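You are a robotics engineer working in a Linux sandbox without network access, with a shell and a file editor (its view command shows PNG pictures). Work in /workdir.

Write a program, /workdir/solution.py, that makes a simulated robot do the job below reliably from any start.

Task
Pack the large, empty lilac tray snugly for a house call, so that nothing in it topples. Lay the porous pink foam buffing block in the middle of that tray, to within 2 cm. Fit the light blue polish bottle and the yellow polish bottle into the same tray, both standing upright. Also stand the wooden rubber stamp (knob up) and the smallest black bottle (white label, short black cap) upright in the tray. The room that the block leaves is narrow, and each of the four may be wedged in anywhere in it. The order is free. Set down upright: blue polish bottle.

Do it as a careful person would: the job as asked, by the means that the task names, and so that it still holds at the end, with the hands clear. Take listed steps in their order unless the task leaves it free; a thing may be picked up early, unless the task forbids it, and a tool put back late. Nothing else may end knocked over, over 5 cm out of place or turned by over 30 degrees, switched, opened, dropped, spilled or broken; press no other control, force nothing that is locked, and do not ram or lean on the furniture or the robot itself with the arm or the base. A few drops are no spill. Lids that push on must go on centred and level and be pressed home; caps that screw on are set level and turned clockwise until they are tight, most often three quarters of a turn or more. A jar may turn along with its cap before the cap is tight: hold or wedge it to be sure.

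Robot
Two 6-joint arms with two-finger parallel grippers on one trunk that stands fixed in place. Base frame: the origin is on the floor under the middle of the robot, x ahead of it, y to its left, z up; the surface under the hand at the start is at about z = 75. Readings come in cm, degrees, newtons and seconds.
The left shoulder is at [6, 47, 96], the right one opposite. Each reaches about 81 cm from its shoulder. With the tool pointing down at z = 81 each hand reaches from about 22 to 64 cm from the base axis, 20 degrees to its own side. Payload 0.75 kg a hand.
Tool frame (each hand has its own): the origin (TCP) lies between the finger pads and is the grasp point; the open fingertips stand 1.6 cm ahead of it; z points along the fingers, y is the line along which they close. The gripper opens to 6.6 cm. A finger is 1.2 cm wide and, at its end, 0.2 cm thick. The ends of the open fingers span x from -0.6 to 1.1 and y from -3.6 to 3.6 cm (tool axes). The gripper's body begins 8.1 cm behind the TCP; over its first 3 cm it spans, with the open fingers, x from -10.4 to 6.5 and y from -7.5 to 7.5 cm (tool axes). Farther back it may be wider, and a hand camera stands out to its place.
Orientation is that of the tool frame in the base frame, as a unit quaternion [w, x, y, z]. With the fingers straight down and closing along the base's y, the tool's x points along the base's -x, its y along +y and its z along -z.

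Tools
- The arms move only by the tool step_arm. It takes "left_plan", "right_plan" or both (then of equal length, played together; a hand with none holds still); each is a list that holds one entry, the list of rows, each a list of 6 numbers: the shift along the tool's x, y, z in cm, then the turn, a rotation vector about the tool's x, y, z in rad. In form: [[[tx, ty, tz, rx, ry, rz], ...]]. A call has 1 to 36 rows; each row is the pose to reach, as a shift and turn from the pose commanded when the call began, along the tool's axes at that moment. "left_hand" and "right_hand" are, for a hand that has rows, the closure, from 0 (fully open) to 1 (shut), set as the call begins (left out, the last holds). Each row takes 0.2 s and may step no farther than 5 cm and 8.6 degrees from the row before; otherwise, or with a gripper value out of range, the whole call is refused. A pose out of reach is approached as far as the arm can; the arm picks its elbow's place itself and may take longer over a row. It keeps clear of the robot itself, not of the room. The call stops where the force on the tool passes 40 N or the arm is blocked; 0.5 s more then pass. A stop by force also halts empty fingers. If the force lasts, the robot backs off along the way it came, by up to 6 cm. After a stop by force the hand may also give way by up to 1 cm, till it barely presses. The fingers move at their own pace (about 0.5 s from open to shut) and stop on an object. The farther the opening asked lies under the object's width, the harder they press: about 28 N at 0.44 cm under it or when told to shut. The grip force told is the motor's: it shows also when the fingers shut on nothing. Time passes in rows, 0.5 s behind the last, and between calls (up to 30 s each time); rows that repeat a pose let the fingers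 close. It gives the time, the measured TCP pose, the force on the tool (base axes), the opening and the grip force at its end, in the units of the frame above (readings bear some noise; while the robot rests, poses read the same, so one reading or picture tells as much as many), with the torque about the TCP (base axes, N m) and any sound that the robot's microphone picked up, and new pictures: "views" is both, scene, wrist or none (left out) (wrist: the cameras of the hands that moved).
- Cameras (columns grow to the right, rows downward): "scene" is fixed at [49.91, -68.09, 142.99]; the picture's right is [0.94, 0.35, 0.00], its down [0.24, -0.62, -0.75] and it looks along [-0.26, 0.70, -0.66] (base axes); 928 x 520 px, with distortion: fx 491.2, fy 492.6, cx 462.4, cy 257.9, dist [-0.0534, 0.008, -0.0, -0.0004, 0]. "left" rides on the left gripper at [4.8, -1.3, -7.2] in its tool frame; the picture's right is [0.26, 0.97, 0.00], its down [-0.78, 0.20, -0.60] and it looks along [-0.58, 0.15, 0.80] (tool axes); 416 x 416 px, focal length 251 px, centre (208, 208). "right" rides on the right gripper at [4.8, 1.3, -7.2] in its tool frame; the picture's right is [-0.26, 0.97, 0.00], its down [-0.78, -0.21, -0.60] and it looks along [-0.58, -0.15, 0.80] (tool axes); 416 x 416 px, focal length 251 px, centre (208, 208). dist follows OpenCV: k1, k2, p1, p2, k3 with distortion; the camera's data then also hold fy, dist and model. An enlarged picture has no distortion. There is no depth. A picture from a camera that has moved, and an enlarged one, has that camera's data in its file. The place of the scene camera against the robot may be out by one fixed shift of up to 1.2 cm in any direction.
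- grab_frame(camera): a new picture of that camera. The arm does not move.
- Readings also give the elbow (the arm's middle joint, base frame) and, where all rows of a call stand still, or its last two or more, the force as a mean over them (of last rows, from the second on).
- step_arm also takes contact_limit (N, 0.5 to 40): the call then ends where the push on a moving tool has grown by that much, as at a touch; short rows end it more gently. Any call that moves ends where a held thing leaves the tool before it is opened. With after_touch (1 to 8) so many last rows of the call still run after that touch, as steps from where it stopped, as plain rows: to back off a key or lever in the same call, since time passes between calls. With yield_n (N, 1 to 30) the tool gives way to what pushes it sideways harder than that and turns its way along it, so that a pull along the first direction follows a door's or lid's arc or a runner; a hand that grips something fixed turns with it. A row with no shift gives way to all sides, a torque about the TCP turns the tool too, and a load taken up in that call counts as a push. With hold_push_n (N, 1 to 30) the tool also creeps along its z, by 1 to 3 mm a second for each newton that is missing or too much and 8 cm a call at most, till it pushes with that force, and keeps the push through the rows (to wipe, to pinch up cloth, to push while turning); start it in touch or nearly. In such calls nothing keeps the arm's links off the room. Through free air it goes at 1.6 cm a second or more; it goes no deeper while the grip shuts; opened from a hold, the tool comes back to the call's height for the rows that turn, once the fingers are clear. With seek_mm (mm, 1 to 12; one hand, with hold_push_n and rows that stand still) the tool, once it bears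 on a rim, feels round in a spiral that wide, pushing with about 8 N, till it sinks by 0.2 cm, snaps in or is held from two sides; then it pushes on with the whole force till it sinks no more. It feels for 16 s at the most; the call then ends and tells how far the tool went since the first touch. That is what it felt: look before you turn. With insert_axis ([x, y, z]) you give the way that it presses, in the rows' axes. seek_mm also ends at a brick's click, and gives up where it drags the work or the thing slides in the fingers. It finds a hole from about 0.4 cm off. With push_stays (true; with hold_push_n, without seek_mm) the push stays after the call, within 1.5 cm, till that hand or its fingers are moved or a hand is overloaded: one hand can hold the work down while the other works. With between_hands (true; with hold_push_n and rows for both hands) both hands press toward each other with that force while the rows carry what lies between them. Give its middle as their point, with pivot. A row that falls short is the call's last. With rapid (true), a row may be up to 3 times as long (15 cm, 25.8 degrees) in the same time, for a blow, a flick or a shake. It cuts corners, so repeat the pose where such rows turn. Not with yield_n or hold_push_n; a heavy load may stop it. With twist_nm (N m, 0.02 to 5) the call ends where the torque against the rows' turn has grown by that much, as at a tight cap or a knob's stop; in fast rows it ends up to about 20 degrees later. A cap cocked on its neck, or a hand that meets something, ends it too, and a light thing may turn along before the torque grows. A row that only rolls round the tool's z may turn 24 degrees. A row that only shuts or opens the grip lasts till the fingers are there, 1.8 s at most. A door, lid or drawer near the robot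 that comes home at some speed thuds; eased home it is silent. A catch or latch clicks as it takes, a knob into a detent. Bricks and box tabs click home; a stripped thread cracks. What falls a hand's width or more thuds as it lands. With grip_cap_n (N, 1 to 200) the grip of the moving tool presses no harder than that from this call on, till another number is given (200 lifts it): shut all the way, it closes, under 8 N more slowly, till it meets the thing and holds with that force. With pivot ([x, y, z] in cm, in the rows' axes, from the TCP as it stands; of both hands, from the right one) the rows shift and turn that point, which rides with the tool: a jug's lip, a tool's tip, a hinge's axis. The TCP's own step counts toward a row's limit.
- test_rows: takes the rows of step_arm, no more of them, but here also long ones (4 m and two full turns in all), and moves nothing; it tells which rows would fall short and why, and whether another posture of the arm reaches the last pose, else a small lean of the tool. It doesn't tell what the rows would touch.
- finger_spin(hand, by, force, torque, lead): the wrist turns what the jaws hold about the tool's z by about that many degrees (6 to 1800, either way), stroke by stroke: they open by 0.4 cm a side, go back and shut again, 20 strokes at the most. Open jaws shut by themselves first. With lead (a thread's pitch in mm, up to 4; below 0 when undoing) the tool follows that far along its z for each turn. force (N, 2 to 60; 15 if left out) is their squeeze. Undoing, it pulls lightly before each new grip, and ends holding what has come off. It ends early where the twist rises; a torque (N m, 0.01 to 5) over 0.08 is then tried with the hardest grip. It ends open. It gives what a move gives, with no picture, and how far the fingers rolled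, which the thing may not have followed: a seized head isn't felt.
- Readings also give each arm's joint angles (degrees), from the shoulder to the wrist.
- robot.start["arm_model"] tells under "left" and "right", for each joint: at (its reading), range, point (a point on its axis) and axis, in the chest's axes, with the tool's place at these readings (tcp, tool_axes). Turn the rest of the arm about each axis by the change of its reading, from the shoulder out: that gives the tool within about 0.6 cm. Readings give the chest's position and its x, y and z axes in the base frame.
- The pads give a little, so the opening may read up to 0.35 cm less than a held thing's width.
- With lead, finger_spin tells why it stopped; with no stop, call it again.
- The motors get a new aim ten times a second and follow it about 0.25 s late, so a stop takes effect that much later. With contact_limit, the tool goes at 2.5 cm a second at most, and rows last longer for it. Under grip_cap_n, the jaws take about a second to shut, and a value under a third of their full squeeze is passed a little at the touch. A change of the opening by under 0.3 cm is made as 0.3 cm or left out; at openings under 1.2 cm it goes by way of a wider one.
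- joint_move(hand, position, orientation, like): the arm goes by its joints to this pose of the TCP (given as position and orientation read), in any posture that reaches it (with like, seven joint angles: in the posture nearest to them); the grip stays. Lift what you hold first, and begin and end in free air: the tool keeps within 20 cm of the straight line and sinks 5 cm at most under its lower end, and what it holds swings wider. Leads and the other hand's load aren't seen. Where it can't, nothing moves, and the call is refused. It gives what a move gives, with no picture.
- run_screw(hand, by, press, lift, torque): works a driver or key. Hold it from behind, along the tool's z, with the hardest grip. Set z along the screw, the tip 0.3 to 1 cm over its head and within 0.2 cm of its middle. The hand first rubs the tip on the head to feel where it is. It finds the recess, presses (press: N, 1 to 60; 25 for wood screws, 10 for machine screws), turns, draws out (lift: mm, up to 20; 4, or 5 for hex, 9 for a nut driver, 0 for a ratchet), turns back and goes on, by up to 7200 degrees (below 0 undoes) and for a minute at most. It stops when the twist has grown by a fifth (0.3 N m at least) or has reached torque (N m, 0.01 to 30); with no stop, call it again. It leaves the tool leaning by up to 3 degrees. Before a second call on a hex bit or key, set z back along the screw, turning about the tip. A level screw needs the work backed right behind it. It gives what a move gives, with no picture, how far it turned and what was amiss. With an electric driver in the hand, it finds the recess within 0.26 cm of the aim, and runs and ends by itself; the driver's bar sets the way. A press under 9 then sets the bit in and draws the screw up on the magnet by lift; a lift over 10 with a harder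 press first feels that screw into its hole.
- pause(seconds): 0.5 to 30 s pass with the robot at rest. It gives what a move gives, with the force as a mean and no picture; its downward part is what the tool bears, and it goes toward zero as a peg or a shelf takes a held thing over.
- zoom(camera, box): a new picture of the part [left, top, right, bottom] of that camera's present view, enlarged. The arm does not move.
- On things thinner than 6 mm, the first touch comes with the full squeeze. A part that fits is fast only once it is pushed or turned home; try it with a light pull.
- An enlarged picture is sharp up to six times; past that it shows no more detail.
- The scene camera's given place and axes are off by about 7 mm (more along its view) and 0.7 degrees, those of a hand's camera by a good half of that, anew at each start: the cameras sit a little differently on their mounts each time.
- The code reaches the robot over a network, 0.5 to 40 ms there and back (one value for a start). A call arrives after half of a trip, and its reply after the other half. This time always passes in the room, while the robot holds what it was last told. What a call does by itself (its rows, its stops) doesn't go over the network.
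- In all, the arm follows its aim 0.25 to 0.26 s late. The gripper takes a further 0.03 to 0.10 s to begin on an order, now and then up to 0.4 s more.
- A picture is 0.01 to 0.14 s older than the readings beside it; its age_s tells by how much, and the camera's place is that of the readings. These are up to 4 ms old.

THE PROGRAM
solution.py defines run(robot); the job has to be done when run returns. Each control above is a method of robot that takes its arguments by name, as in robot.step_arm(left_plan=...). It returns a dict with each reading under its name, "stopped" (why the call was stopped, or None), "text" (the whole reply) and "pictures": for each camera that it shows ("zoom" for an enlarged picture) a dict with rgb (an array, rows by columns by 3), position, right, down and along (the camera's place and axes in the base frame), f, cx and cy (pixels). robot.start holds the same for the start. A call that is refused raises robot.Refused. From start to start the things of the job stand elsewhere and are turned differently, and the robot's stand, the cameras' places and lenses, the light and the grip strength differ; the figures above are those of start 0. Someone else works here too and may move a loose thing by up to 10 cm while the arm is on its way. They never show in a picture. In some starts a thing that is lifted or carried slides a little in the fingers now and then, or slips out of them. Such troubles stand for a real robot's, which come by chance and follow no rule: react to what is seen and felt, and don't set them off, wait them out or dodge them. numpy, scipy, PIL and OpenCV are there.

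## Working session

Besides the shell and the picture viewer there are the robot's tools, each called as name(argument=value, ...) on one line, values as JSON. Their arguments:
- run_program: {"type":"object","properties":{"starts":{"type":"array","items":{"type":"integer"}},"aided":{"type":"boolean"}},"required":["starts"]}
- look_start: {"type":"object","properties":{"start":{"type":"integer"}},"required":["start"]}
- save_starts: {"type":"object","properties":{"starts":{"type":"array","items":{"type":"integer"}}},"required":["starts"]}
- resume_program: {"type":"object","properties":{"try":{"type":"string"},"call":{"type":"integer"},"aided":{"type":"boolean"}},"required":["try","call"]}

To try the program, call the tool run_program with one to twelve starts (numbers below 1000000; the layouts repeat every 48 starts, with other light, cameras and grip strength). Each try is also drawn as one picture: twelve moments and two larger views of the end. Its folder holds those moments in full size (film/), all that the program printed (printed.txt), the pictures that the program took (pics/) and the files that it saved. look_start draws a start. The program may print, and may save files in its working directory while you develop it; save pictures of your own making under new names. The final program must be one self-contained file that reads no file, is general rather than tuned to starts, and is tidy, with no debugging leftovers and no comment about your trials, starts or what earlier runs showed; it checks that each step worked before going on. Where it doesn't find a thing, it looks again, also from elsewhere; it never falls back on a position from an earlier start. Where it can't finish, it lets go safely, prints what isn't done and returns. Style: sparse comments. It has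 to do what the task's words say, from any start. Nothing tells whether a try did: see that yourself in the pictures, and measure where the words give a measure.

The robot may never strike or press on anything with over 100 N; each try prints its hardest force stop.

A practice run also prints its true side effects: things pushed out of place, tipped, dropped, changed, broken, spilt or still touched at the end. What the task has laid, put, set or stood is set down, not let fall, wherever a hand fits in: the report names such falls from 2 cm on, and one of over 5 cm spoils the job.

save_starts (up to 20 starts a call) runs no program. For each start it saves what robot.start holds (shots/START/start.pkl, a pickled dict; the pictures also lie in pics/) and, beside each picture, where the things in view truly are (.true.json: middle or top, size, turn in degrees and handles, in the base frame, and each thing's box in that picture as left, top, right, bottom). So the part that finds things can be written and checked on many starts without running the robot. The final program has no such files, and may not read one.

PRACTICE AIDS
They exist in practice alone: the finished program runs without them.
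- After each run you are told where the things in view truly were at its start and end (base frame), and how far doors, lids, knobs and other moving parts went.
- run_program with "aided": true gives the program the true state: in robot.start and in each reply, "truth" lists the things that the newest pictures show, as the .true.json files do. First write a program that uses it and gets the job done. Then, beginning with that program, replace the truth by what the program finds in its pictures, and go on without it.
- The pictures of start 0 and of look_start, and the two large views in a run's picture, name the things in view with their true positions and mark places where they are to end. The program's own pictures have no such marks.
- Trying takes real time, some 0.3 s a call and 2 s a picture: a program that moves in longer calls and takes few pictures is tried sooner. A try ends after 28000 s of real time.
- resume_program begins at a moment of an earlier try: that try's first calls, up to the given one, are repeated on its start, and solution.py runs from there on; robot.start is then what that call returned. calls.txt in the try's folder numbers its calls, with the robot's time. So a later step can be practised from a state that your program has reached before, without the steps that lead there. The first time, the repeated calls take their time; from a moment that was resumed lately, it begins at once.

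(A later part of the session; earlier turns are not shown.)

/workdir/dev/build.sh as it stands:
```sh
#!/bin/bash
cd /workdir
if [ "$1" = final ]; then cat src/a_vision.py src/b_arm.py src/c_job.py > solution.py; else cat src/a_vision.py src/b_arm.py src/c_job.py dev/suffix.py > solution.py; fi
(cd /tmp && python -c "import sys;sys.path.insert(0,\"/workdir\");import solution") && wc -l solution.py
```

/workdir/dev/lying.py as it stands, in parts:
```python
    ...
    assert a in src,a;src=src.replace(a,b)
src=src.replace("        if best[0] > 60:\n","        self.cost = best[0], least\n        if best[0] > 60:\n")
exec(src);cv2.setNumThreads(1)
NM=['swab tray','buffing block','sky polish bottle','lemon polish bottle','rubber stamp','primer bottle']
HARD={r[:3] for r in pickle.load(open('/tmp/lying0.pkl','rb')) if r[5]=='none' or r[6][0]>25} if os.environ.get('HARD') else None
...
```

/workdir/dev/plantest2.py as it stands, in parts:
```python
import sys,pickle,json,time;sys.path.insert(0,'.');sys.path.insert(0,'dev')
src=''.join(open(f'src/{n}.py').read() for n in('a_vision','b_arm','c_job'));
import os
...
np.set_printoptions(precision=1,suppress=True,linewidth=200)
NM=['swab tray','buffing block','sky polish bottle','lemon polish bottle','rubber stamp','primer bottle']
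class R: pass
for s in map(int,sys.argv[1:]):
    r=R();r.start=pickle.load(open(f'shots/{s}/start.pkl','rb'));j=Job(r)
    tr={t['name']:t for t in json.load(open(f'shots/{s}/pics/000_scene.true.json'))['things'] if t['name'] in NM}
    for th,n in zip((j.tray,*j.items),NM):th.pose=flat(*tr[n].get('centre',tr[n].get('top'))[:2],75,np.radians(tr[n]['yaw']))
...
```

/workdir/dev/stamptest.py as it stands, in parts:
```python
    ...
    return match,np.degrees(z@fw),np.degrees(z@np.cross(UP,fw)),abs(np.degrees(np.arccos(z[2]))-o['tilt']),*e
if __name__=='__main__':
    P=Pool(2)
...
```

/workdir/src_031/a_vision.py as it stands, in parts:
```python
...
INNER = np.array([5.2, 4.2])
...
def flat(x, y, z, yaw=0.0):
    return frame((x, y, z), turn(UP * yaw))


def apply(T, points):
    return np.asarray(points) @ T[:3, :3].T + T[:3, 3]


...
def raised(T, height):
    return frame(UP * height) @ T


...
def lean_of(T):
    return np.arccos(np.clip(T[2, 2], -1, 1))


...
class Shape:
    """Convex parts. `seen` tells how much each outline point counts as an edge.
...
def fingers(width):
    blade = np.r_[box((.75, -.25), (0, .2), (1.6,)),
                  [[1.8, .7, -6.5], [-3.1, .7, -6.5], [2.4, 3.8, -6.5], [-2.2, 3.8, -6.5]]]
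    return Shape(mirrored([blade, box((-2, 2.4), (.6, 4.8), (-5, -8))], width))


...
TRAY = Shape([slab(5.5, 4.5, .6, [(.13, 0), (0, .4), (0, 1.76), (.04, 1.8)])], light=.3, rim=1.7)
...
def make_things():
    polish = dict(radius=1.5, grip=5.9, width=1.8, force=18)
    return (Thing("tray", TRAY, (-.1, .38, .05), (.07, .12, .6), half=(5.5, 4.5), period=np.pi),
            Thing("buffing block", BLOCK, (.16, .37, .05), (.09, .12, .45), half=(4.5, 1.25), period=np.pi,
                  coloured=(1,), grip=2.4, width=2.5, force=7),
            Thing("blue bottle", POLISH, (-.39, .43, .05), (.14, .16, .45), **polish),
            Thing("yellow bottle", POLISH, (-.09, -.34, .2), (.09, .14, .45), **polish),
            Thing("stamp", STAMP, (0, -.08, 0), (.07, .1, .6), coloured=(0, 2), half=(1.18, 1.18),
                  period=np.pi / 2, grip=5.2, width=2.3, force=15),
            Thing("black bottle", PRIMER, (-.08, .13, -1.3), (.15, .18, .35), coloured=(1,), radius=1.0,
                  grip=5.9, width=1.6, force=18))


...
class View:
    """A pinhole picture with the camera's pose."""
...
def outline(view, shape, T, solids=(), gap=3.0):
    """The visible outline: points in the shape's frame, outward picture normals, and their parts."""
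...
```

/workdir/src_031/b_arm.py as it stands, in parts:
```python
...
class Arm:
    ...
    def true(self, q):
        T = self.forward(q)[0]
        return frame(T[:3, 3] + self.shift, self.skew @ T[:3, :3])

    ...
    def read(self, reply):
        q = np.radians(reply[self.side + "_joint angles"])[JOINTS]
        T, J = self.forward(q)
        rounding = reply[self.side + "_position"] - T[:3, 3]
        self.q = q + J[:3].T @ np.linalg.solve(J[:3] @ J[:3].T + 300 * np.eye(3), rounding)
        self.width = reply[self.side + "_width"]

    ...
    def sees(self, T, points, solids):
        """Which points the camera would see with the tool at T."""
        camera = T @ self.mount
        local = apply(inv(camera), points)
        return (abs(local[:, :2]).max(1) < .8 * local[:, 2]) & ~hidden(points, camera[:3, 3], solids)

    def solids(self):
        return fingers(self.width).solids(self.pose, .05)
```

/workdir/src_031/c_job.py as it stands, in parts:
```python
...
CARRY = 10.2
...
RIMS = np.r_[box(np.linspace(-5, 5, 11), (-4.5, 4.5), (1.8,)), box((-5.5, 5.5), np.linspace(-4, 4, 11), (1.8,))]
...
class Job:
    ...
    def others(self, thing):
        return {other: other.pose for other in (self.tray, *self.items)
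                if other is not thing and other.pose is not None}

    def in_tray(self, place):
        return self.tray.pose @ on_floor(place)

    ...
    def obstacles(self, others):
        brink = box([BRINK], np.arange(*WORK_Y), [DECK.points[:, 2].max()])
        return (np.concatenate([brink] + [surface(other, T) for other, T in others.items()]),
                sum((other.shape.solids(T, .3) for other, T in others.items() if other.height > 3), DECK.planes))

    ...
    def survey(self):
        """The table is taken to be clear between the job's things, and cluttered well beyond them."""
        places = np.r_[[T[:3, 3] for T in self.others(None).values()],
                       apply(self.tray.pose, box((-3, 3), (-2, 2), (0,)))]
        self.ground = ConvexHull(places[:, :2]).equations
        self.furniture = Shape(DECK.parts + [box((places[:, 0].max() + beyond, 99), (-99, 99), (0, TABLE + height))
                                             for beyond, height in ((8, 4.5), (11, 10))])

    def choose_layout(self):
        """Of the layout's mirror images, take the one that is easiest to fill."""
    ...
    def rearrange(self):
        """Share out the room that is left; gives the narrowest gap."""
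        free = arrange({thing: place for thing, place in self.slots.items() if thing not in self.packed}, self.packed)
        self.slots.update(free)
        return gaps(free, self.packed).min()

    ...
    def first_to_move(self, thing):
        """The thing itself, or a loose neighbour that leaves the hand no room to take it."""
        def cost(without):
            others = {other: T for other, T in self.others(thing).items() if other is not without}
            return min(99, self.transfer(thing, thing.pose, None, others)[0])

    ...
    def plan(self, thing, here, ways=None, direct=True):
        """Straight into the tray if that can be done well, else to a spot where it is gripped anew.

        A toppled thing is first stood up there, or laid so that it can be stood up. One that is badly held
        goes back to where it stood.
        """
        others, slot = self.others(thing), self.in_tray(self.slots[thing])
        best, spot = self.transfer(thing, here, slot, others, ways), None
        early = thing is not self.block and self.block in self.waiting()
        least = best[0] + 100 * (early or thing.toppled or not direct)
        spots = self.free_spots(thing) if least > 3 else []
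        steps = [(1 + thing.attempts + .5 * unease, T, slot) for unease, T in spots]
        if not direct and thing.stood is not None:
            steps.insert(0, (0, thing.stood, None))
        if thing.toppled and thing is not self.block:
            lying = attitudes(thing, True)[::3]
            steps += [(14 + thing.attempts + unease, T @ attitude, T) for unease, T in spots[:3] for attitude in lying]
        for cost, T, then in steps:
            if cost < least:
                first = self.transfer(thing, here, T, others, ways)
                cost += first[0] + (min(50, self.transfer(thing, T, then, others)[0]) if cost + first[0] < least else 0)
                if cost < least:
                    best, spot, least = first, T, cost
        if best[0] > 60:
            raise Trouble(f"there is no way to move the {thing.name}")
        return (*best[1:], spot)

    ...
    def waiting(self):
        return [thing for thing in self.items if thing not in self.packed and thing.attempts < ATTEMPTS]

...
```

View /tmp/m518.png

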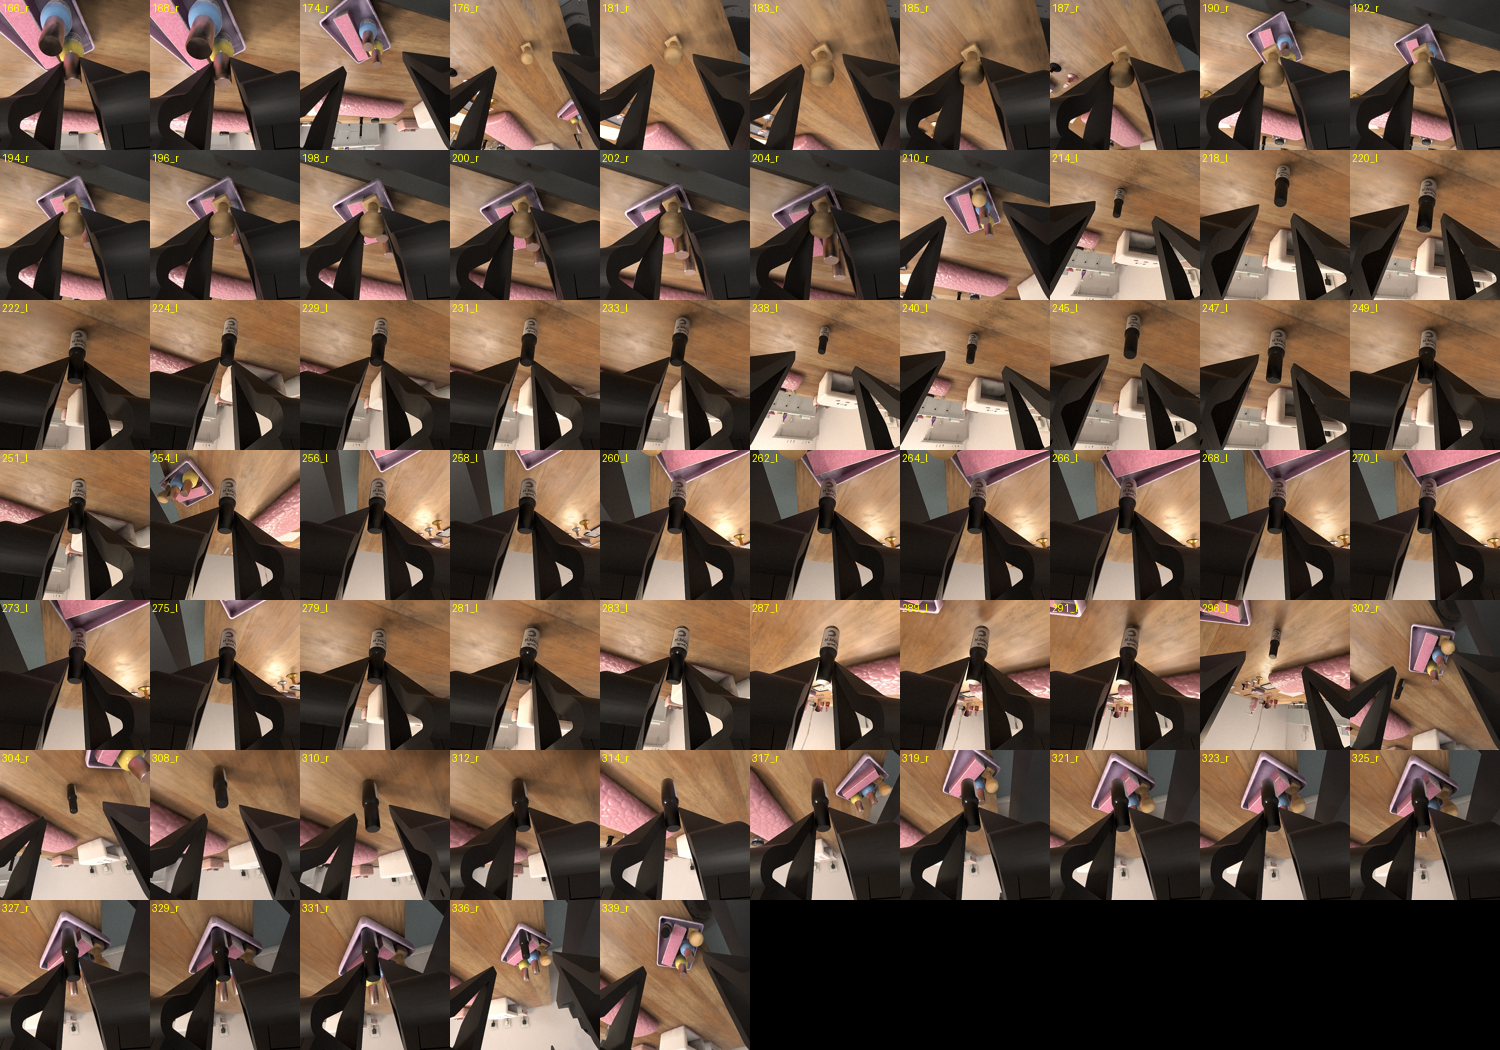

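save_starts(starts=[32,33,34,35,36,37,38,39,40,41,42,43,44,45,46,47])

```text
shots/32: start.pkl, pics/000_scene.true.json, pics/000_right.true.json, pics/000_left.true.json
shots/33: start.pkl, pics/000_scene.true.json, pics/000_right.true.json, pics/000_left.true.json
shots/34: start.pkl, pics/000_scene.true.json, pics/000_right.true.json, pics/000_left.true.json
shots/35: start.pkl, pics/000_scene.true.json, pics/000_right.true.json, pics/000_left.true.json
shots/36: start.pkl, pics/000_scene.true.json, pics/000_right.true.json, pics/000_left.true.json
shots/37: start.pkl, pics/000_scene.true.json, pics/000_right.true.json, pics/000_left.true.json
shots/38: start.pkl, pics/000_scene.true.json, pics/000_right.true.json, pics/000_left.true.json
shots/39: start.pkl, pics/000_scene.true.json, pics/000_right.true.json, pics/000_left.true.json
shots/40: start.pkl, pics/000_scene.true.json, pics/000_right.true.json, pics/000_left.true.json
shots/41: start.pkl, pics/000_scene.true.json, pics/000_right.true.json, pics/000_left.true.json
shots/42: start.pkl, pics/000_scene.true.json, pics/000_right.true.json, pics/000_left.true.json
shots/43: start.pkl, pics/000_scene.true.json, pics/000_right.true.json, pics/000_left.true.json
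shots/44: start.pkl, pics/000_scene.true.json, pics/000_right.true.json, pics/000_left.true.json
shots/45: start.pkl, pics/000_scene.true.json, pics/000_right.true.json, pics/000_left.true.json
shots/46: start.pkl, pics/000_scene.true.json, pics/000_right.true.json, pics/000_left.true.json
shots/47: start.pkl, pics/000_scene.true.json, pics/000_right.true.json, pics/000_left.true.json
```

```bash
cd /workdir; export OMP_NUM_THREADS=1; cat > dev/plantest3.py <<'E'
import sys,pickle,json,time,os
from multiprocessing import Pool
src=''.join(open(f'src/{n}.py').read() for n in('a_vision','b_arm','c_job'))
for a,b in eval(os.environ.get('SUB','[]')):
    assert a in src;src=src.replace(a,b)
src=src.replace("        if best[0] > 60:\n","        self.cost = best[0], least\n        if best[0] > 60:\n")
exec(src);cv2.setNumThreads(1)
np.set_printoptions(precision=1,suppress=True,linewidth=200)
NM=['swab tray','buffing block','sky polish bottle','lemon polish bottle','rubber stamp','primer bottle']
class R: pass
def one(s):
    r=R();r.start=pickle.load(open(f'shots/{s}/start.pkl','rb'));j=Job(r)
    tr={t['name']:t for t in json.load(open(f'shots/{s}/pics/000_scene.true.json'))['things'] if t['name'] in NM}
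    for th,n in zip((j.tray,*j.items),NM):th.pose=flat(*tr[n].get('centre',tr[n].get('top'))[:2],75,np.radians(tr[n]['yaw']))
    j.survey();j.choose_layout();out=[]
    while j.waiting():
        th=j.first_to_move(j.waiting()[0]);j.rearrange();th.attempts+=1
        try:arm,g,a,b,spot=j.plan(th,th.pose)
        except Trouble as e:out.append((s,th.name[:3],'FAIL'));continue
        goal=j.in_tray(j.slots[th]) if spot is None else spot
        if spot is None:
            sol=j.obstacles(j.others(th))[1];v=[]
            for h in (0,3,CARRY):
                P=raised(goal@b@g,h);v.append(arm.sees(P,apply(j.tray.pose,RIMS),sol+fingers(th.width+.9).solids(P)).reshape(2,-1).sum(1).tolist())
            out.append((s,th.name[:3],arm.side[0],round(np.degrees(np.pi-lean_of(g))),v,round(j.cost[0],1)))
            j.packed[th]=j.slots[th]
        else:out.append((s,th.name[:3],'spot',round(j.cost[0],1),round(j.cost[1],1)))
        th.pose=goal@b
    return out
if __name__=='__main__':
    X=sum(Pool(2).map(one,[int(a) for a in sys.argv[1:]] or range(48),1),[]);pickle.dump(X,open(os.environ.get('OUT','/tmp/p3.pkl'),'wb'))
    print('spots',sum(x[2]=='spot' for x in X),'fail',[x for x in X if x[2]=='FAIL'],'max cost',sorted(x[-1] for x in X if x[2] in 'lr')[-8:])
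    for x in sorted((x for x in X if x[2] in 'lr'),key=lambda x:sum(x[4][0])+sum(x[4][1])+sum(x[4][2]))[:24]:print(*x)
E
sleep 45; ls shots | wc -l
```

```text
88
```

```bash
cd /workdir; export OMP_NUM_THREADS=1; time python dev/plantest3.py
```

```text
spots 40 fail [] max cost [np.float64(4.4), np.float64(4.7), np.float64(4.8), np.float64(4.9), np.float64(4.9), np.float64(7.8), np.float64(8.5), np.float64(15.4)]
31 yel r 32 [[4, 7], [4, 8], [0, 8]] 8.5
41 yel r 32 [[10, 4], [8, 6], [2, 7]] 7.8
24 bla l 22 [[7, 8], [6, 8], [3, 6]] 1.7
38 bla l 22 [[9, 4], [10, 5], [9, 3]] 1.2
16 bla l 32 [[11, 6], [11, 5], [7, 2]] 3.1
22 yel r 22 [[5, 11], [4, 11], [3, 9]] 1.2
33 bla l 32 [[11, 7], [11, 5], [7, 2]] 3.1
35 bla l 22 [[6, 10], [5, 10], [3, 9]] 1.2
41 bla l 32 [[11, 6], [11, 5], [7, 3]] 1.8
43 yel r 22 [[5, 8], [4, 11], [4, 11]] 4.8
8 bla l 32 [[11, 9], [11, 7], [6, 2]] 1.6
5 yel r 32 [[6, 14], [6, 13], [5, 3]] 2.1
22 blu l 32 [[11, 11], [11, 10], [5, 2]] 1.7
43 blu l 32 [[11, 11], [10, 9], [5, 6]] 2.0
1 yel l 12 [[6, 10], [7, 11], [8, 11]] 0.6
2 yel l 12 [[8, 10], [7, 11], [7, 11]] 0.4
3 yel l 12 [[8, 10], [7, 11], [7, 11]] 0.3
10 yel l 12 [[8, 10], [7, 11], [7, 11]] 0.4
42 yel l 12 [[8, 10], [7, 11], [7, 11]] 0.5
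7 sta r 22 [[9, 5], [12, 10], [9, 11]] 3.1
9 sta r 22 [[9, 5], [11, 11], [9, 11]] 4.0
12 blu l 32 [[11, 11], [9, 11], [4, 10]] 1.8
15 sta r 22 [[9, 5], [12, 10], [9, 11]] 2.8
19 yel l 12 [[7, 10], [8, 11], [9, 11]] 0.4
real	2m27.467s
user	4m48.531s
sys	0m1.672s
```

```bash
cd /workdir; dev/build.sh; sed -n 120,175p dev/suffix.py | cut -c1-200
```

```text
1592 solution.py


def _show_bring(s, o, *a):
    _say('DONE', 'skew', [np.degrees(turn_of(a.skew)).round(1) for a in s.arms], 'shift', np.array([a.shift[2] for a in s.arms]), f"real {_tm.time() - _S['t0']:.0f}s")
    for t, p in s.packed.items():
        _say('   packed', t.name, p, 'slot', s.slots[t], 'true', _rel(t.name))


def _show_re(s, o):
    free = {t: p for t, p in s.slots.items() if t not in s.packed}
    if free:
        _say('   room', round(gaps(free, s.packed).min(), 2))


import os as _os
_N = int(_os.getcwd().split('start')[-1]) if 'start' in _os.getcwd() and _os.getcwd().split('start')[-1].isdigit() else 0
_pick = Job.pick
def _faulty(s, thing):
    held_by = _pick(s, thing)
    mode, which = _N // 100000, _N // 10000 % 10
    if mode and thing is s.items[which] and not _S.get('faulted'):
        _S['faulted'] = True
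        arm, rng = next(a for a in s.arms if a.load), np.random.default_rng(_N)
        if mode == 1:
            for _ in range(30):
                a = rng.uniform(0, 6.28)
                T = raised(about(arm.pose[:3, 3], turn(np.array([np.cos(a), np.sin(a), 0]) * (.9 if which in (1, 2) else .6))) @ arm.pose, 0)
                T = raised(T, TABLE + 1.3 - (T @ arm.held)[2, 3] + .8 * (which in (1, 2)))
                if arm.solve(T) is not None and lean_of(T) > 1.9 and arm.strain(T) < 9:
                    break
            arm.move(T)
        elif mode in (2, 3):
            u = 1 if mode == 3 else rng.uniform(.2, .6)
            for _ in range(9):
                T = frame((s.in_tray(s.slots[thing]) - thing.pose)[:3, 3] * [u, u, 0]) @ arm.pose
                u *= .8
                if arm.strain(T) < 9 and arm.solve(T) is not None:
                    break
            arm.move(T)
        arm.jaws(4.5)
        arm.move(raised(arm.pose, 3))
        arm.jaws(0)
        raise Trouble('injected')
    return held_by
Job.pick = _faulty
_wrap('plan', _show_plan); _wrap('deliver', _show_bring); _wrap('rearrange', _show_re)
_run = run
def run(robot):
    try:
        _run(_Robot(robot))
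    except Exception:
        print('CRASH', _tb.format_exc())
    _say('END', f"real {_tm.time() - _S['t0']:.0f}s")
    _pk.dump(_L, open('log.pkl', 'wb'))
```

run_program(starts=[38,518], aided=true)

```text
start 38: the program ran to its end; ended at 559 s after 290 calls; force stops 0; side effects: none; picture: runs/035_start38/film.png
truly, at the start (base frame, cm): buffing block middle [36.7, -12.9, 76.2], turned 0.0 degrees; swab tray top [26.7, -1.4, 75.4], turned -137.0 degrees; primer bottle middle [32.0, 27.0, 77.4], turned -90.0 degrees; rubber stamp middle [29.8, -32.4, 78.3], turned 83.0 degrees; sky polish bottle middle [40.0, 18.0, 77.4], turned -90.0 degrees; lemon polish bottle middle [40.0, -18.0, 77.4], turned -90.0 degrees; sky brush cap middle [40.0, 18.0, 78.9], turned -90.0 degrees; lemon brush cap middle [40.0, -18.0, 78.9], turned -90.0 degrees; primer brush cap middle [32.0, 27.0, 78.7], turned -90.0 degrees; swab tray middle [26.7, -1.4, 75.9], turned -137.0 degrees; practice nail middle [50.5, -21.5, 78.6], turned 0.0 degrees; practice nail middle [51.1, -26.7, 78.6], turned 0.0 degrees; gold nail stand middle [50.5, -21.5, 76.8], turned 0.0 degrees; practice nail middle [50.5, -31.9, 78.6], turned 0.0 degrees; quilted arm rest middle [60.8, 3.4, 77.2]; silver nail stand middle [51.1, -26.7, 76.8], turned 0.0 degrees
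truly, at the end (base frame, cm): buffing block middle [27.6, -2.0, 76.6], turned -148.0 degrees; swab tray top [26.8, -1.2, 75.4], turned -137.0 degrees; primer bottle middle [26.0, -5.8, 77.8], turned -129.0 degrees; rubber stamp middle [22.5, -1.7, 78.7], turned 44.0 degrees; sky polish bottle middle [25.2, 0.0, 77.8], turned -124.0 degrees; lemon polish bottle middle [27.8, 2.3, 77.8], turned -110.0 degrees; practice nail middle [51.1, -37.1, 78.6], turned 0.0 degrees; practice nail middle [50.5, -31.9, 78.6], turned 0.0 degrees; black nail stand middle [51.1, -37.1, 76.8], turned 0.0 degrees; practice nail middle [51.1, -26.7, 78.6], turned 0.0 degrees; pink nail stand middle [50.5, -31.9, 76.8], turned 0.0 degrees; gel curing lamp middle [57.5, 43.0, 80.0], turned -90.0 degrees; emery board middle [48.8, -54.5, 75.2], turned -88.0 degrees; practice nail middle [50.5, -21.5, 78.6], turned 0.0 degrees; silver nail stand middle [51.1, -26.7, 76.8], turned 0.0 degrees; gold nail stand middle [50.5, -21.5, 76.8], turned 0.0 degrees
truly, parts that move: ninety second button slides from 0 (shut) to 2 (open) mm: -0 at the start, -0 to -0 on the way, -0 at the end; sixty second button slides from 0 (shut) to 2 (open) mm: -0 at the start, -0 to -0 on the way, -0 at the end; thirty second button slides from 0 (shut) to 2 (open) mm: -0 at the start, -0 to -0 on the way, -0 at the end
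Trying again: the black bottle has met something on its way down
Trying again: the black bottle does not stand where it was set down
All five things are in the tray.
[290] END real 772s

start 518: the program ran to its end; ended at 806 s after 535 calls; force stops 0; side effects: none; picture: runs/035_start518/film.png
truly, at the start (base frame, cm): buffing block middle [36.7, -12.9, 76.2], turned 0.0 degrees; swab tray top [26.7, -1.4, 75.4], turned -137.0 degrees; primer bottle middle [32.0, 27.0, 77.4], turned -90.0 degrees; rubber stamp middle [29.8, -32.4, 78.3], turned 83.0 degrees; sky polish bottle middle [40.0, 18.0, 77.4], turned -90.0 degrees; lemon polish bottle middle [40.0, -18.0, 77.4], turned -90.0 degrees; lemon brush cap middle [40.0, -18.0, 78.9], turned -90.0 degrees; swab tray middle [26.7, -1.4, 75.9], turned -137.0 degrees; practice nail middle [50.5, -21.5, 78.6], turned 0.0 degrees; sky brush cap middle [40.0, 18.0, 78.9], turned -90.0 degrees; practice nail middle [51.1, -26.7, 78.6], turned 0.0 degrees; gold nail stand middle [50.5, -21.5, 76.8], turned 0.0 degrees; primer brush cap middle [32.0, 27.0, 78.7], turned -90.0 degrees; silver nail stand middle [51.1, -26.7, 76.8], turned 0.0 degrees; practice nail middle [50.5, -31.9, 78.6], turned 0.0 degrees; pink nail stand middle [50.5, -31.9, 76.8], turned 0.0 degrees
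truly, at the end (base frame, cm): buffing block middle [28.4, -4.5, 76.6], turned 39.0 degrees; swab tray top [27.5, -3.8, 75.4], turned -129.0 degrees; primer bottle middle [31.2, 26.6, 77.4], turned -103.0 degrees; rubber stamp middle [23.3, -5.1, 78.7], turned 52.0 degrees; sky polish bottle middle [25.8, -2.9, 77.8], turned -101.0 degrees; lemon polish bottle middle [28.3, -0.1, 77.8], turned -57.0 degrees; primer brush cap middle [31.2, 26.6, 78.7], turned -103.0 degrees; ninety second button middle [52.0, 39.0, 85.0], slid to -0.0 (shut 0.0, open 0.2); sixty second button middle [52.0, 43.0, 85.0], slid to -0.0 (shut 0.0, open 0.2); thirty second button middle [52.0, 47.0, 85.0], slid to -0.0 (shut 0.0, open 0.2); practice nail middle [51.1, -37.1, 78.6], turned 0.0 degrees; practice nail middle [50.5, -31.9, 78.6], turned 0.0 degrees; black nail stand middle [51.1, -37.1, 76.8], turned 0.0 degrees; practice nail middle [51.1, -26.7, 78.6], turned 0.0 degrees; pink nail stand middle [50.5, -31.9, 76.8], turned 0.0 degrees; gel curing lamp middle [57.5, 43.0, 80.0], turned -90.0 degrees
truly, parts that move: ninety second button slides from 0 (shut) to 2 (open) mm: -0 at the start, -0 to -0 on the way, -0 at the end; sixty second button slides from 0 (shut) to 2 (open) mm: -0 at the start, -0 to -0 on the way, -0 at the end; thirty second button slides from 0 (shut) to 2 (open) mm: -0 at the start, -0 to -0 on the way, -0 at the end
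Trying again: the black bottle has met something on its way down
Trying again: the black bottle has met something on its way down
Trying again: the black bottle has met something on its way down
Trying again: the black bottle has met something on its way down
Trying again: the black bottle has met something on its way down
Trying again: the black bottle has met something on its way down
Not packed: black bottle.
[535] END real 1184s
```

```bash
cd /workdir; grep -n -E "PLAN|TROUBLE|DONE" runs/035_start518/trace.txt | cut -c1-260 | tail -42
```

```text
134:[ 84   152s] PLAN yellow bottle right at [ 39.99 -18.2   75.  ] tilt 12 reach/roll [40.89  0.11] spot None there [50.05  0.1 ]
146:[ 97   173s] PLAN yellow bottle right at [ 39.98 -17.88  85.33] tilt 12 reach/roll None spot None there [50.2   0.12]
197:[118   198s] DONE skew [array([-2.2,  2.1,  0.1]), array([-0.8, -1.1, -0. ])] shift [ 0.07 -0.31] real 261s
202:[118   198s] PLAN stamp right at [ 29.83 -32.49  75.  ] tilt 0 reach/roll [28.39  0.7 ] spot None there [48.61 -0.76]
213:[130   218s] PLAN stamp right at [ 29.74 -32.47  85.33] tilt 1 reach/roll None spot None there [48.41 -0.77]
277:[151   244s] DONE skew [array([-2.2,  2.1,  0.1]), array([-0.9, -0.5, -0. ])] shift [ 0.07 -0.28] real 320s
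283:[151   244s] PLAN black bottle left at [31.65 27.56 75.  ] tilt 22 reach/roll [26.98  0.82] spot None there [50.27 -0.48]
295:[164   266s] PLAN black bottle left at [32.43 26.9  85.49] tilt 20 reach/roll None spot None there [50.22 -0.18]
359:[188   293s] TROUBLE the black bottle has met something on its way down {'buf': ([27.5, -2.4, 76.6], 0), 'bla': ([26.6, -7.5, 79.2], 7), 'sta': ([22.4, -2.3, 78.7], 0), 'blu': ([25.2, -0.5, 77.8], 0), 'yel': ([28.0, 2.0, 77.8], 0), 'tra': ([26.8, -1.6, 75.
363:[191   298s] PLAN black bottle left at [26.28 -6.3  84.76] tilt 27 reach/roll None spot [32.41 26.77 75.  ] there [27.74  0.9 ]
375:[203   315s] DONE skew [array([-2.4,  2.9,  0.1]), array([-0.9, -0.5, -0. ])] shift [ 0.01 -0.28] real 434s
389:[208   325s] PLAN black bottle left at [32.46 26.97 75.  ] tilt 22 reach/roll [27.96  0.81] spot None there [50.41 -0.47]
407:[222   350s] PLAN black bottle left at [31.8  26.72 85.24] tilt 22 reach/roll None spot [31.99 27.02 75.  ] there [27.68  0.81]
418:[234   363s] DONE skew [array([-2.6,  3.9,  0.1]), array([-1. , -0.6, -0. ])] shift [-0.07 -0.23] real 487s
424:[234   363s] PLAN black bottle left at [32.1  26.92 75.  ] tilt 22 reach/roll [27.75  0.82] spot None there [50.41 -0.47]
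435:[246   377s] PLAN black bottle left at [32.3  26.87 85.33] tilt 21 reach/roll None spot None there [50.64 -0.47]
500:[266   404s] TROUBLE the black bottle has met something on its way down {'buf': ([27.5, -2.4, 76.6], 0), 'bla': ([26.2, -7.6, 79.2], 1), 'sta': ([22.4, -2.3, 78.7], 0), 'blu': ([25.2, -0.5, 77.8], 0), 'yel': ([28.0, 2.0, 77.8], 0), 'tra': ([26.8, -1.6, 75.
503:[268   406s] PLAN black bottle left at [25.83 -7.49 84.72] tilt 22 reach/roll None spot [32.1  26.97 75.  ] there [27.78  0.83]
515:[280   425s] DONE skew [array([-2.6,  2.8,  0.1]), array([-1. , -0.6, -0. ])] shift [ 0.09 -0.23] real 589s
529:[285   435s] PLAN black bottle left at [32.4  26.72 75.  ] tilt 22 reach/roll [28.1   0.82] spot None there [50.45 -0.47]
541:[298   458s] PLAN black bottle left at [32.32 26.95 85.53] tilt 20 reach/roll None spot None there [50.43 -0.18]
603:[320   482s] TROUBLE the black bottle has met something on its way down {'buf': ([27.6, -2.5, 76.6], 0), 'bla': ([26.5, -7.5, 79.2], 0), 'sta': ([22.5, -2.5, 78.7], 0), 'blu': ([25.2, -0.6, 77.8], 0), 'yel': ([28.0, 1.9, 77.8], 0), 'tra': ([26.8, -1.8, 75.
607:[323   486s] PLAN black bottle left at [26.49 -6.9  84.74] tilt 24 reach/roll None spot [32.07 26.75 75.  ] there [27.2   0.85]
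623:[335   505s] DONE skew [array([-2.5,  2.6,  0.1]), array([-1.1, -0.7, -0. ])] shift [ 0.03 -0.23] real 709s
637:[340   515s] PLAN black bottle left at [32.26 26.54 75.  ] tilt 22 reach/roll [28.13  0.83] spot None there [50.59 -0.46]
649:[353   536s] PLAN black bottle left at [32.09 26.57 85.58] tilt 20 reach/roll None spot None there [51.01 -0.45]
728:[381   571s] TROUBLE the black bottle has met something on its way down {'buf': ([27.7, -2.9, 76.6], 0), 'bla': ([26.5, -8.0, 79.2], 2), 'sta': ([22.6, -3.0, 78.7], 0), 'blu': ([25.3, -1.0, 77.8], 0), 'yel': ([28.0, 1.5, 77.8], 0), 'tra': ([26.9, -2.1, 75.
732:[384   576s] PLAN black bottle left at [26.01 -6.76 84.55] tilt 26 reach/roll None spot [31.88 26.52 75.  ] there [27.36  0.91]
748:[396   596s] DONE skew [array([-2.2,  4. ,  0.1]), array([-1.1, -0.8, -0. ])] shift [-0.   -0.24] real 871s
762:[401   606s] PLAN black bottle left at [32.13 26.25 75.  ] tilt 22 reach/roll [28.26  0.84] spot None there [50.97 -0.43]
774:[414   630s] PLAN black bottle left at [32.15 26.06 86.09] tilt 21 reach/roll None spot None there [50.94 -0.41]
827:[434   656s] TROUBLE the black bottle has met something on its way down {'buf': ([27.9, -3.3, 76.6], 0), 'bla': ([26.9, -8.1, 79.2], 1), 'sta': ([22.8, -3.6, 78.7], 0), 'blu': ([25.4, -1.5, 77.8], 0), 'yel': ([28.1, 1.1, 77.8], 0), 'tra': ([27.1, -2.6, 75.
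830:[436   659s] PLAN black bottle left at [26.57 -7.99 84.66] tilt 26 reach/roll None spot [31.83 26.42 75.  ] there [27.24  0.9 ]
842:[448   677s] DONE skew [array([-2.4,  3.7,  0.1]), array([-1. , -0.7, -0. ])] shift [ 0.02 -0.26] real 998s
856:[453   687s] PLAN black bottle left at [32.02 26.22 75.  ] tilt 22 reach/roll [28.2   0.84] spot None there [51.43 -0.39]
869:[466   711s] PLAN black bottle left at [31.81 26.06 84.89] tilt 23 reach/roll None spot [31.77 26.31 75.  ] there [27.85  0.85]
880:[478   724s] DONE skew [array([-2.6,  4. ,  0.1]), array([-0.9, -0.6, -0. ])] shift [-0.09 -0.25] real 1052s
886:[478   724s] PLAN black bottle left at [31.83 26.26 75.  ] tilt 22 reach/roll [28.05  0.85] spot None there [51.44 -0.39]
897:[490   738s] PLAN black bottle left at [31.9  26.31 85.81] tilt 20 reach/roll None spot None there [51.75 -0.38]
958:[512   765s] TROUBLE the black bottle has met something on its way down {'buf': ([28.3, -4.4, 76.6], 0), 'bla': ([27.4, -9.1, 78.9], 1), 'sta': ([23.3, -5.0, 78.7], 0), 'blu': ([25.7, -2.8, 77.8], 0), 'yel': ([28.2, 0.0, 77.8], 0), 'tra': ([27.5, -3.7, 75.
962:[515   770s] PLAN black bottle left at [27.19 -8.64 85.  ] tilt 23 reach/roll None spot [31.81 26.37 75.  ] there [27.84  0.87]
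974:[527   788s] DONE skew [array([-2.5,  3.2,  0.1]), array([-0.9, -0.6, -0. ])] shift [ 0.01 -0.25] real 1165s
```

```bash
cd /workdir; n=$(grep -n TROUBLE runs/035_start38/trace.txt | head -1 | cut -d: -f1); sed -n "$((n-62)),$((n+22))p" runs/035_start38/trace.txt | grep -v -E "room|sight_packed" | cut -c1-170
```

```text
[151   274s] DONE skew [array([-2.3,  2. ,  0.1]), array([-1.3, -0.7,  0. ])] shift [ 0.11 -0.33] real 366s
[151   274s]    packed buffing block [ 0.08 -1.07  2.93] slot [ 0.1  -1.02 -0.21] true [-0.04  1.13 -0.21  0.   75.4 ]
[151   274s]    packed blue bottle [-0.33  2.02 -2.09] slot [-0.28  2.23 -0.  ] true [ 0.35 -1.97  0.23  0.   75.4 ]
[151   274s]    packed yellow bottle [ 3.1   1.91 -0.26] slot [ 3.16  1.78 -0.  ] true [-3.19 -1.95  0.47  0.   75.4 ]
[151   274s]    packed stamp [-3.5   2.71 -1.6 ] slot [-3.52  2.65 -0.  ] true [ 3.49 -2.71  0.02  0.   75.4 ]
[151   274s] PLAN black bottle left at [31.84 27.06 75.  ] tilt 22 reach/roll [27.63  0.86] spot None there [49.62 -0.18]
[152   279s]   move r [ 27.98 -39.97 104.  ] miss [-0.2  -0.05  0.28] w 6.6
[153   283s]   move l [27.02 26.9  87.5 ] miss [-0.31 -0.26 -0.43] w 6.6
[154   283s]    fit sight black bottle m=0.91 n=70 d [ 0.81 -0.41  0.21] rot [-0.2  0.9 -0. ]
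[156   288s]   move l [33.03 26.71 87.5 ] miss [ 0.13 -0.21  0.11] w 3.81
[157   289s]   move l [33.03 26.71 84.4 ] miss [-0.09  0.11  0.01] w 3.81
[158   289s]    fit sight black bottle m=0.90 n=102 d [-0.23  0.33 -0.04] rot [ 0.8 -1.  -0. ]
[159   291s]   move l [32.64 26.91 80.97] miss [0.04 0.05 0.03] w 3.81
[160   291s]    fit sight black bottle m=0.89 n=131 d [ 0.11 -0.11  0.03] rot [-0.2 -0.8 -0. ]
[162   294s]    fit sight_load black bottle m=0.79 n=128 d [-0.19 -0.07 -0.15] rot [ 1.1 -1.8 -0. ]
[163   297s]   move l [32.48 26.86 85.2 ] miss [ 0.05 -0.19  0.32] w 1.56
[164   297s]    fit sight_load black bottle m=0.79 n=128 d [ 0.   -0.    0.02] rot [ 0.1  0.3 -0. ]
[164   297s] PLAN black bottle left at [32.54 26.67 85.5 ] tilt 20 reach/roll None spot None there [50.25 -0.16]
[165   302s]   move l [25.89  5.93 85.6 ] miss [ 0.02  0.32 -0.6 ] w 1.56
[166   302s]    fit sight_load black bottle m=0.78 n=128 d [-0.01 -0.01 -0.01] rot [ 0.1 -0.2 -0. ]
[166   302s]    fit fit_filled whole m=0.80 n=272 d [-0.41  0.23 -0.36] rot [ 0.2  1.4 -0.6]
[166   302s]    fit sight tray m=0.90 d [-0.41  0.24 -0.34] rot [ 0.2  1.4 -0.7] doubt 0.060 0.006
[167   305s]   move l [25.82 -5.87 85.2 ] miss [-0.04 -0.03 -0.09] w 1.56
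[168   305s]    fit sight_load black bottle m=0.79 n=128 d [-0.01 -0.03  0.  ] rot [ 0.2 -0.2 -0. ]
[168   305s]    fit fit_filled whole m=1.00 n=73 d [ 0.52 -0.06  0.04] rot [-0.2 -1.1  1. ]
[168   305s]    fit sight tray m=1.00 d [ 0.52 -0.07  0.04] rot [-0.2 -1.1  1. ] doubt 0.020 0.013
[169   307s]   move l [26.11 -5.9  85.2 ] miss [ 0.01  0.01 -0.09] w 1.56
[170   307s]    fit sight_load black bottle m=0.80 n=131 d [ 0.2  -0.03 -0.09] rot [ 0.3  2.  -0. ]
[170   307s]    fit fit_filled whole m=0.99 n=67 d [-0.01  0.02 -0.01] rot [ 0.  0. -0.]
[170   307s]    fit sight tray m=1.00 d [-0.02  0.01 -0.01] rot [ 0.  0. -0.] doubt 0.016 0.011
[171   309s]   move l [26.1 -5.9 79.9] miss [ 0.01  0.14 -0.2 ] w 1.56
[172   309s]    fit sight_load black bottle m=0.81 n=131 d [ 0.02 -0.    0.01] rot [ 0.1  0.5 -0. ]
[172   309s]    fit fit_filled whole m=0.95 n=168 d [ 0.04 -0.35 -0.56] rot [ 1.   1.1 -0.4]
[172   309s]    fit sight tray m=0.97 d [ 0.04 -0.34 -0.55] rot [ 1.   1.1 -0.4] doubt 0.016 0.008
[173   310s]   move l [26.33 -6.38 79.9 ] miss [-0.1   0.01 -0.05] w 1.56
[174   310s]    fit sight_load black bottle m=0.79 n=131 d [0.01 0.   0.01] rot [-0.   0.2 -0. ]
[174   310s]    fit fit_filled whole m=0.98 n=157 d [ 0.04 -0.11 -0.28] rot [ 0.1  0.2 -0.1]
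[174   310s]    fit sight tray m=0.99 d [ 0.04 -0.12 -0.28] rot [ 0.1  0.2 -0.1] doubt 0.011 0.008
[175   312s]   move l [26.39 -6.47 78.4 ] miss [-0.07  0.05 -0.09] w 1.56
[176   312s]    fit sight_load black bottle m=0.79 n=131 d [-0.    0.01  0.01] rot [-0.1  0.2  0. ]
[176   312s]    fit fit_filled whole m=0.91 n=172 d [-0.   -0.14 -0.17] rot [-0.2  0.2 -0.3]
[176   312s]    fit sight tray m=0.97 d [-0.   -0.14 -0.17] rot [-0.2  0.2 -0.3] doubt 0.011 0.009
[177   314s]   move l [26.4  -6.53 77.2 ] miss [ 0.13 -0.23  0.55] w 1.56
[178   314s]    fit sight_load black bottle m=0.79 n=131 d [ 0.02 -0.    0.01] rot [ 0.   0.4 -0. ]
[178   314s]    fit fit_filled whole m=0.93 n=175 d [ 0.03 -0.15 -0.22] rot [-0.1  0.3 -0.1]
[178   314s]    fit sight tray m=0.99 d [ 0.02 -0.15 -0.23] rot [-0.1  0.3 -0.1] doubt 0.012 0.009
[178   314s] TROUBLE the black bottle has met something on its way down {'buf': ([27.6, -2.0, 76.6], 0), 'bla': ([26.5, -6.8, 79.2], 2), 'sta': ([22.4, -1.7, 78.7], 0), '
[179   316s]   move l [26.56 -6.74 85.2 ] miss [ 0.05  0.08 -0.53] w 1.56
[180   316s]    fit sight_load black bottle m=0.80 n=131 d [-0.03  0.01  0.01] rot [-0.1 -0.4  0. ]
[180   316s] PLAN black bottle left at [26.62 -6.69 84.68] tilt 22 reach/roll None spot [32.48 26.81 75.  ] there [28.73  0.88]
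[181   321s]   move l [32.48 26.81 85.2 ] miss [ 0.05 -0.21  0.51] w 1.56
[182   323s]   move l [32.48 26.81 79.  ] miss [-0.24  0.28 -0.47] w 1.56
[183   323s]    fit sight_load black bottle m=0.82 n=128 d [-0.17  0.09  0.1 ] rot [-0.8 -1.2  0. ]
[184   324s]   move l [32.48 26.81 76.5 ] miss [0.14 0.06 0.08] w 1.56
[185   324s]    fit sight_load black bottle m=0.79 n=128 d [ 0.03  0.03 -0.  ] rot [-0.4  0.5  0. ]
[186   326s]   move l [32.48 26.81 74.55] miss [ 1.28 -0.71  1.8 ] w 1.65
[187   326s]    fit sight_load black bottle m=0.27 n=126 d [ 0.05  0.25 -0.16] rot [-0.5 -0.2  0. ]
[187   326s]    fit slipped black bottle m=0.30 n=99 d [-1.    0.38  0.02] rot [ -0.9 -11.8   0. ]
[187   326s]    fit slipped black bottle m=0.31 n=112 d [-0.93  0.34 -0.62] rot [-1.4 -7.3  0.1]
[187   326s]    fit slipped black bottle m=0.31 n=100 d [-1.72  0.48 -1.18] rot [ -2.1 -10.5   0.1]
[187   326s]    fit slipped black bottle m=0.30 n=112 d [-1.51  0.35 -1.89] rot [-1.4 -7.2  0.1]
[187   326s]    fit slipped black bottle m=0.26 n=98 d [-0.93  0.65 -1.03] rot [-2.6 -4.3  0.1]
[187   326s]    fit slipped black bottle m=0.33 n=67 d [-0.6  -0.2  -0.85] rot [-0.4 -2.8 -0.1]
[187   326s]    fit slipped black bottle m=0.31 n=52 d [-0.12 -0.24 -0.  ] rot [0.2 2.6 0. ]
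[187   326s]    fit slipped black bottle m=0.26 n=53 d [-0.38 -0.3  -0.06] rot [-0.2  0.9 -0. ]
[187   326s]    fit slipped black bottle m=0.32 n=92 d [ 0.55  0.37 -0.41] rot [-0.7  3.4  0. ]
[187   326s]    fit slipped black bottle m=0.27 n=158 d [-0.91 -0.21 -1.23] rot [-0.6 -0.7  0.1]
[187   326s]    fit slipped black bottle m=0.36 n=165 d [-0.37 -0.19 -0.85] rot [-0.8  4.6  0.2]
[187   326s]    fit slipped black bottle m=0.38 n=167 d [-0.75 -0.12  1.39] rot [  0.  -12.5  -0. ]
```

```bash
cd /workdir; export OMP_NUM_THREADS=1; cat > dev/drift.py <<'E'
import pickle,glob,sys,os
from multiprocessing import Pool
exec(''.join(open(f'src/{n}.py').read() for n in('a_vision','b_arm','c_job')));cv2.setNumThreads(1)
np.set_printoptions(precision=2,suppress=True,linewidth=200)
def stub(v,pose):
    o=View.__new__(View);o.f,o.centre,o.size,o.pose=v['f'],v['centre'],np.array([416,416]),pose;return o
def one(p):
    L=pickle.load(open(p,'rb'));V={};out=[];cur=None;load=False;last={}
    for e in L:
        if e['kind']=='view':V[e['call']]=e
        if e['kind']=='move':
            if not e['load'] and cur:out.append(cur);cur=None
            load=e['load']
        if e['kind']=='fit' and load and e['name'] in('whole','tray') and 'guess' in e and len(e['uv']):
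            sol=list(e['solids'])
            if e['name']=='whole':sol+=Shape(e['parts'][1:]).solids(e['T'],.08)
            X=outline(stub(V[e['call']],e['pose']),TRAY,e['T'],sol)[0]
            sides=[int(((s*X[:,k]>INNER[k])&(abs(X[:,1-k])<INNER[1-k]-.4)).sum()) for k in(0,1) for s in(1,-1)]
            if e['sigma'][0]>1 and cur:out.append(cur);cur=None
            cur=(cur or [p.split('/')[1]])+[(e['call'],e['sigma'][0],e['name'],(e['T']-e['guess'])[2,3],sides,e['match'])]
    return out
if __name__=='__main__':
    P=[p for b in('027','028','029','030','031','035') for p in glob.glob(f'runs/{b}_*/log.pkl')]
    D=sum(Pool(2).map(one,P,1),[]);pickle.dump(D,open('/tmp/drift.pkl','wb'))
E
time python dev/drift.py; cat > /tmp/d2.py <<'E'
import pickle,numpy as np
D=pickle.load(open('/tmp/drift.pkl','rb'));rows=[]
for d in D:
    F=[f for f in d[1:] if f[1]==.25]
    if len(F)<3 or d[1][1]<1:continue
    cue=[max(min(f[4][:2]),min(f[4][2:]))>=4 for f in F]
    rows.append((d[0],F[0][0],np.mean(cue),sum(f[3] for f in F),F[-1][4],F[0][2]))
for lo,hi in((0,0),(.01,.5),(.51,.99),(1,1)):
    z=np.array([r[3] for r in rows if lo<=r[2]<=hi]);print(lo,hi,len(z),'mean %.2f sd %.2f'%(z.mean(),z.std()),np.percentile(z,[1,5,50,95,99]).round(2))
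for r in sorted(rows,key=lambda r:-abs(r[3]))[:28]:print(r[0],r[1],'cue %.1f dz %.2f'%r[2:4],r[4],r[5])
E
python /tmp/d2.py
```

```text
0 0 15 mean -0.32 sd 0.43 [-1.18 -1.06 -0.09  0.1   0.16]
0.01 0.5 11 mean -0.06 sd 0.09 [-0.2  -0.2  -0.03  0.04  0.05]
0.51 0.99 50 mean -0.02 sd 0.14 [-0.27 -0.16 -0.05  0.26  0.4 ]
1 1 220 mean -0.07 sd 0.20 [-0.46 -0.33 -0.08  0.15  0.74]
029_start80140 170 cue 1.0 dz 1.34 [50, 0, 52, 13] whole
035_start38 168 cue 0.0 dz -1.21 [0, 31, 0, 56] whole
030_start113258 176 cue 1.0 dz 1.08 [6, 0, 40, 45] whole
035_start518 302 cue 0.0 dz -1.00 [0, 23, 0, 57] whole
035_start518 250 cue 0.0 dz -0.95 [0, 32, 0, 61] whole
029_start80424 63 cue 1.0 dz 0.76 [0, 14, 46, 53] whole
035_start518 357 cue 0.0 dz -0.72 [0, 29, 0, 63] whole
029_start3485 124 cue 1.0 dz 0.65 [4, 0, 40, 50] whole
028_start18192 124 cue 1.0 dz 0.62 [9, 34, 27, 64] whole
035_start518 168 cue 0.0 dz -0.57 [0, 27, 0, 58] whole
031_start120600 217 cue 1.0 dz -0.48 [3, 53, 13, 18] whole
028_start19599 123 cue 1.0 dz -0.48 [12, 0, 54, 35] whole
029_start80140 112 cue 1.0 dz -0.47 [8, 52, 35, 18] whole
027_start83537 66 cue 0.9 dz 0.46 [36, 24, 44, 8] whole
031_start24107 159 cue 1.0 dz -0.44 [1, 53, 21, 24] whole
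029_start49706 29 cue 1.0 dz -0.40 [0, 0, 41, 67] tray
031_start86019 155 cue 1.0 dz -0.38 [0, 25, 27, 42] whole
027_start34850 62 cue 1.0 dz -0.36 [61, 4, 21, 63] whole
035_start38 132 cue 1.0 dz -0.35 [0, 49, 21, 7] whole
031_start86019 90 cue 1.0 dz -0.35 [49, 3, 36, 58] whole
031_start110029 147 cue 0.9 dz 0.35 [13, 43, 45, 17] whole
028_start24839 99 cue 1.0 dz -0.34 [8, 73, 38, 52] whole
029_start80424 128 cue 1.0 dz -0.33 [3, 50, 13, 19] whole
027_start22011 127 cue 1.0 dz -0.33 [0, 0, 53, 42] whole
027_start34850 125 cue 1.0 dz -0.32 [0, 22, 38, 25] whole
031_start24107 126 cue 1.0 dz -0.32 [14, 0, 39, 26] whole
027_start22011 96 cue 1.0 dz -0.31 [4, 51, 42, 20] whole
028_start54398 59 cue 0.9 dz -0.31 [0, 0, 51, 44] tray
real	0m10.001s
user	0m14.948s
sys	0m1.097s
```

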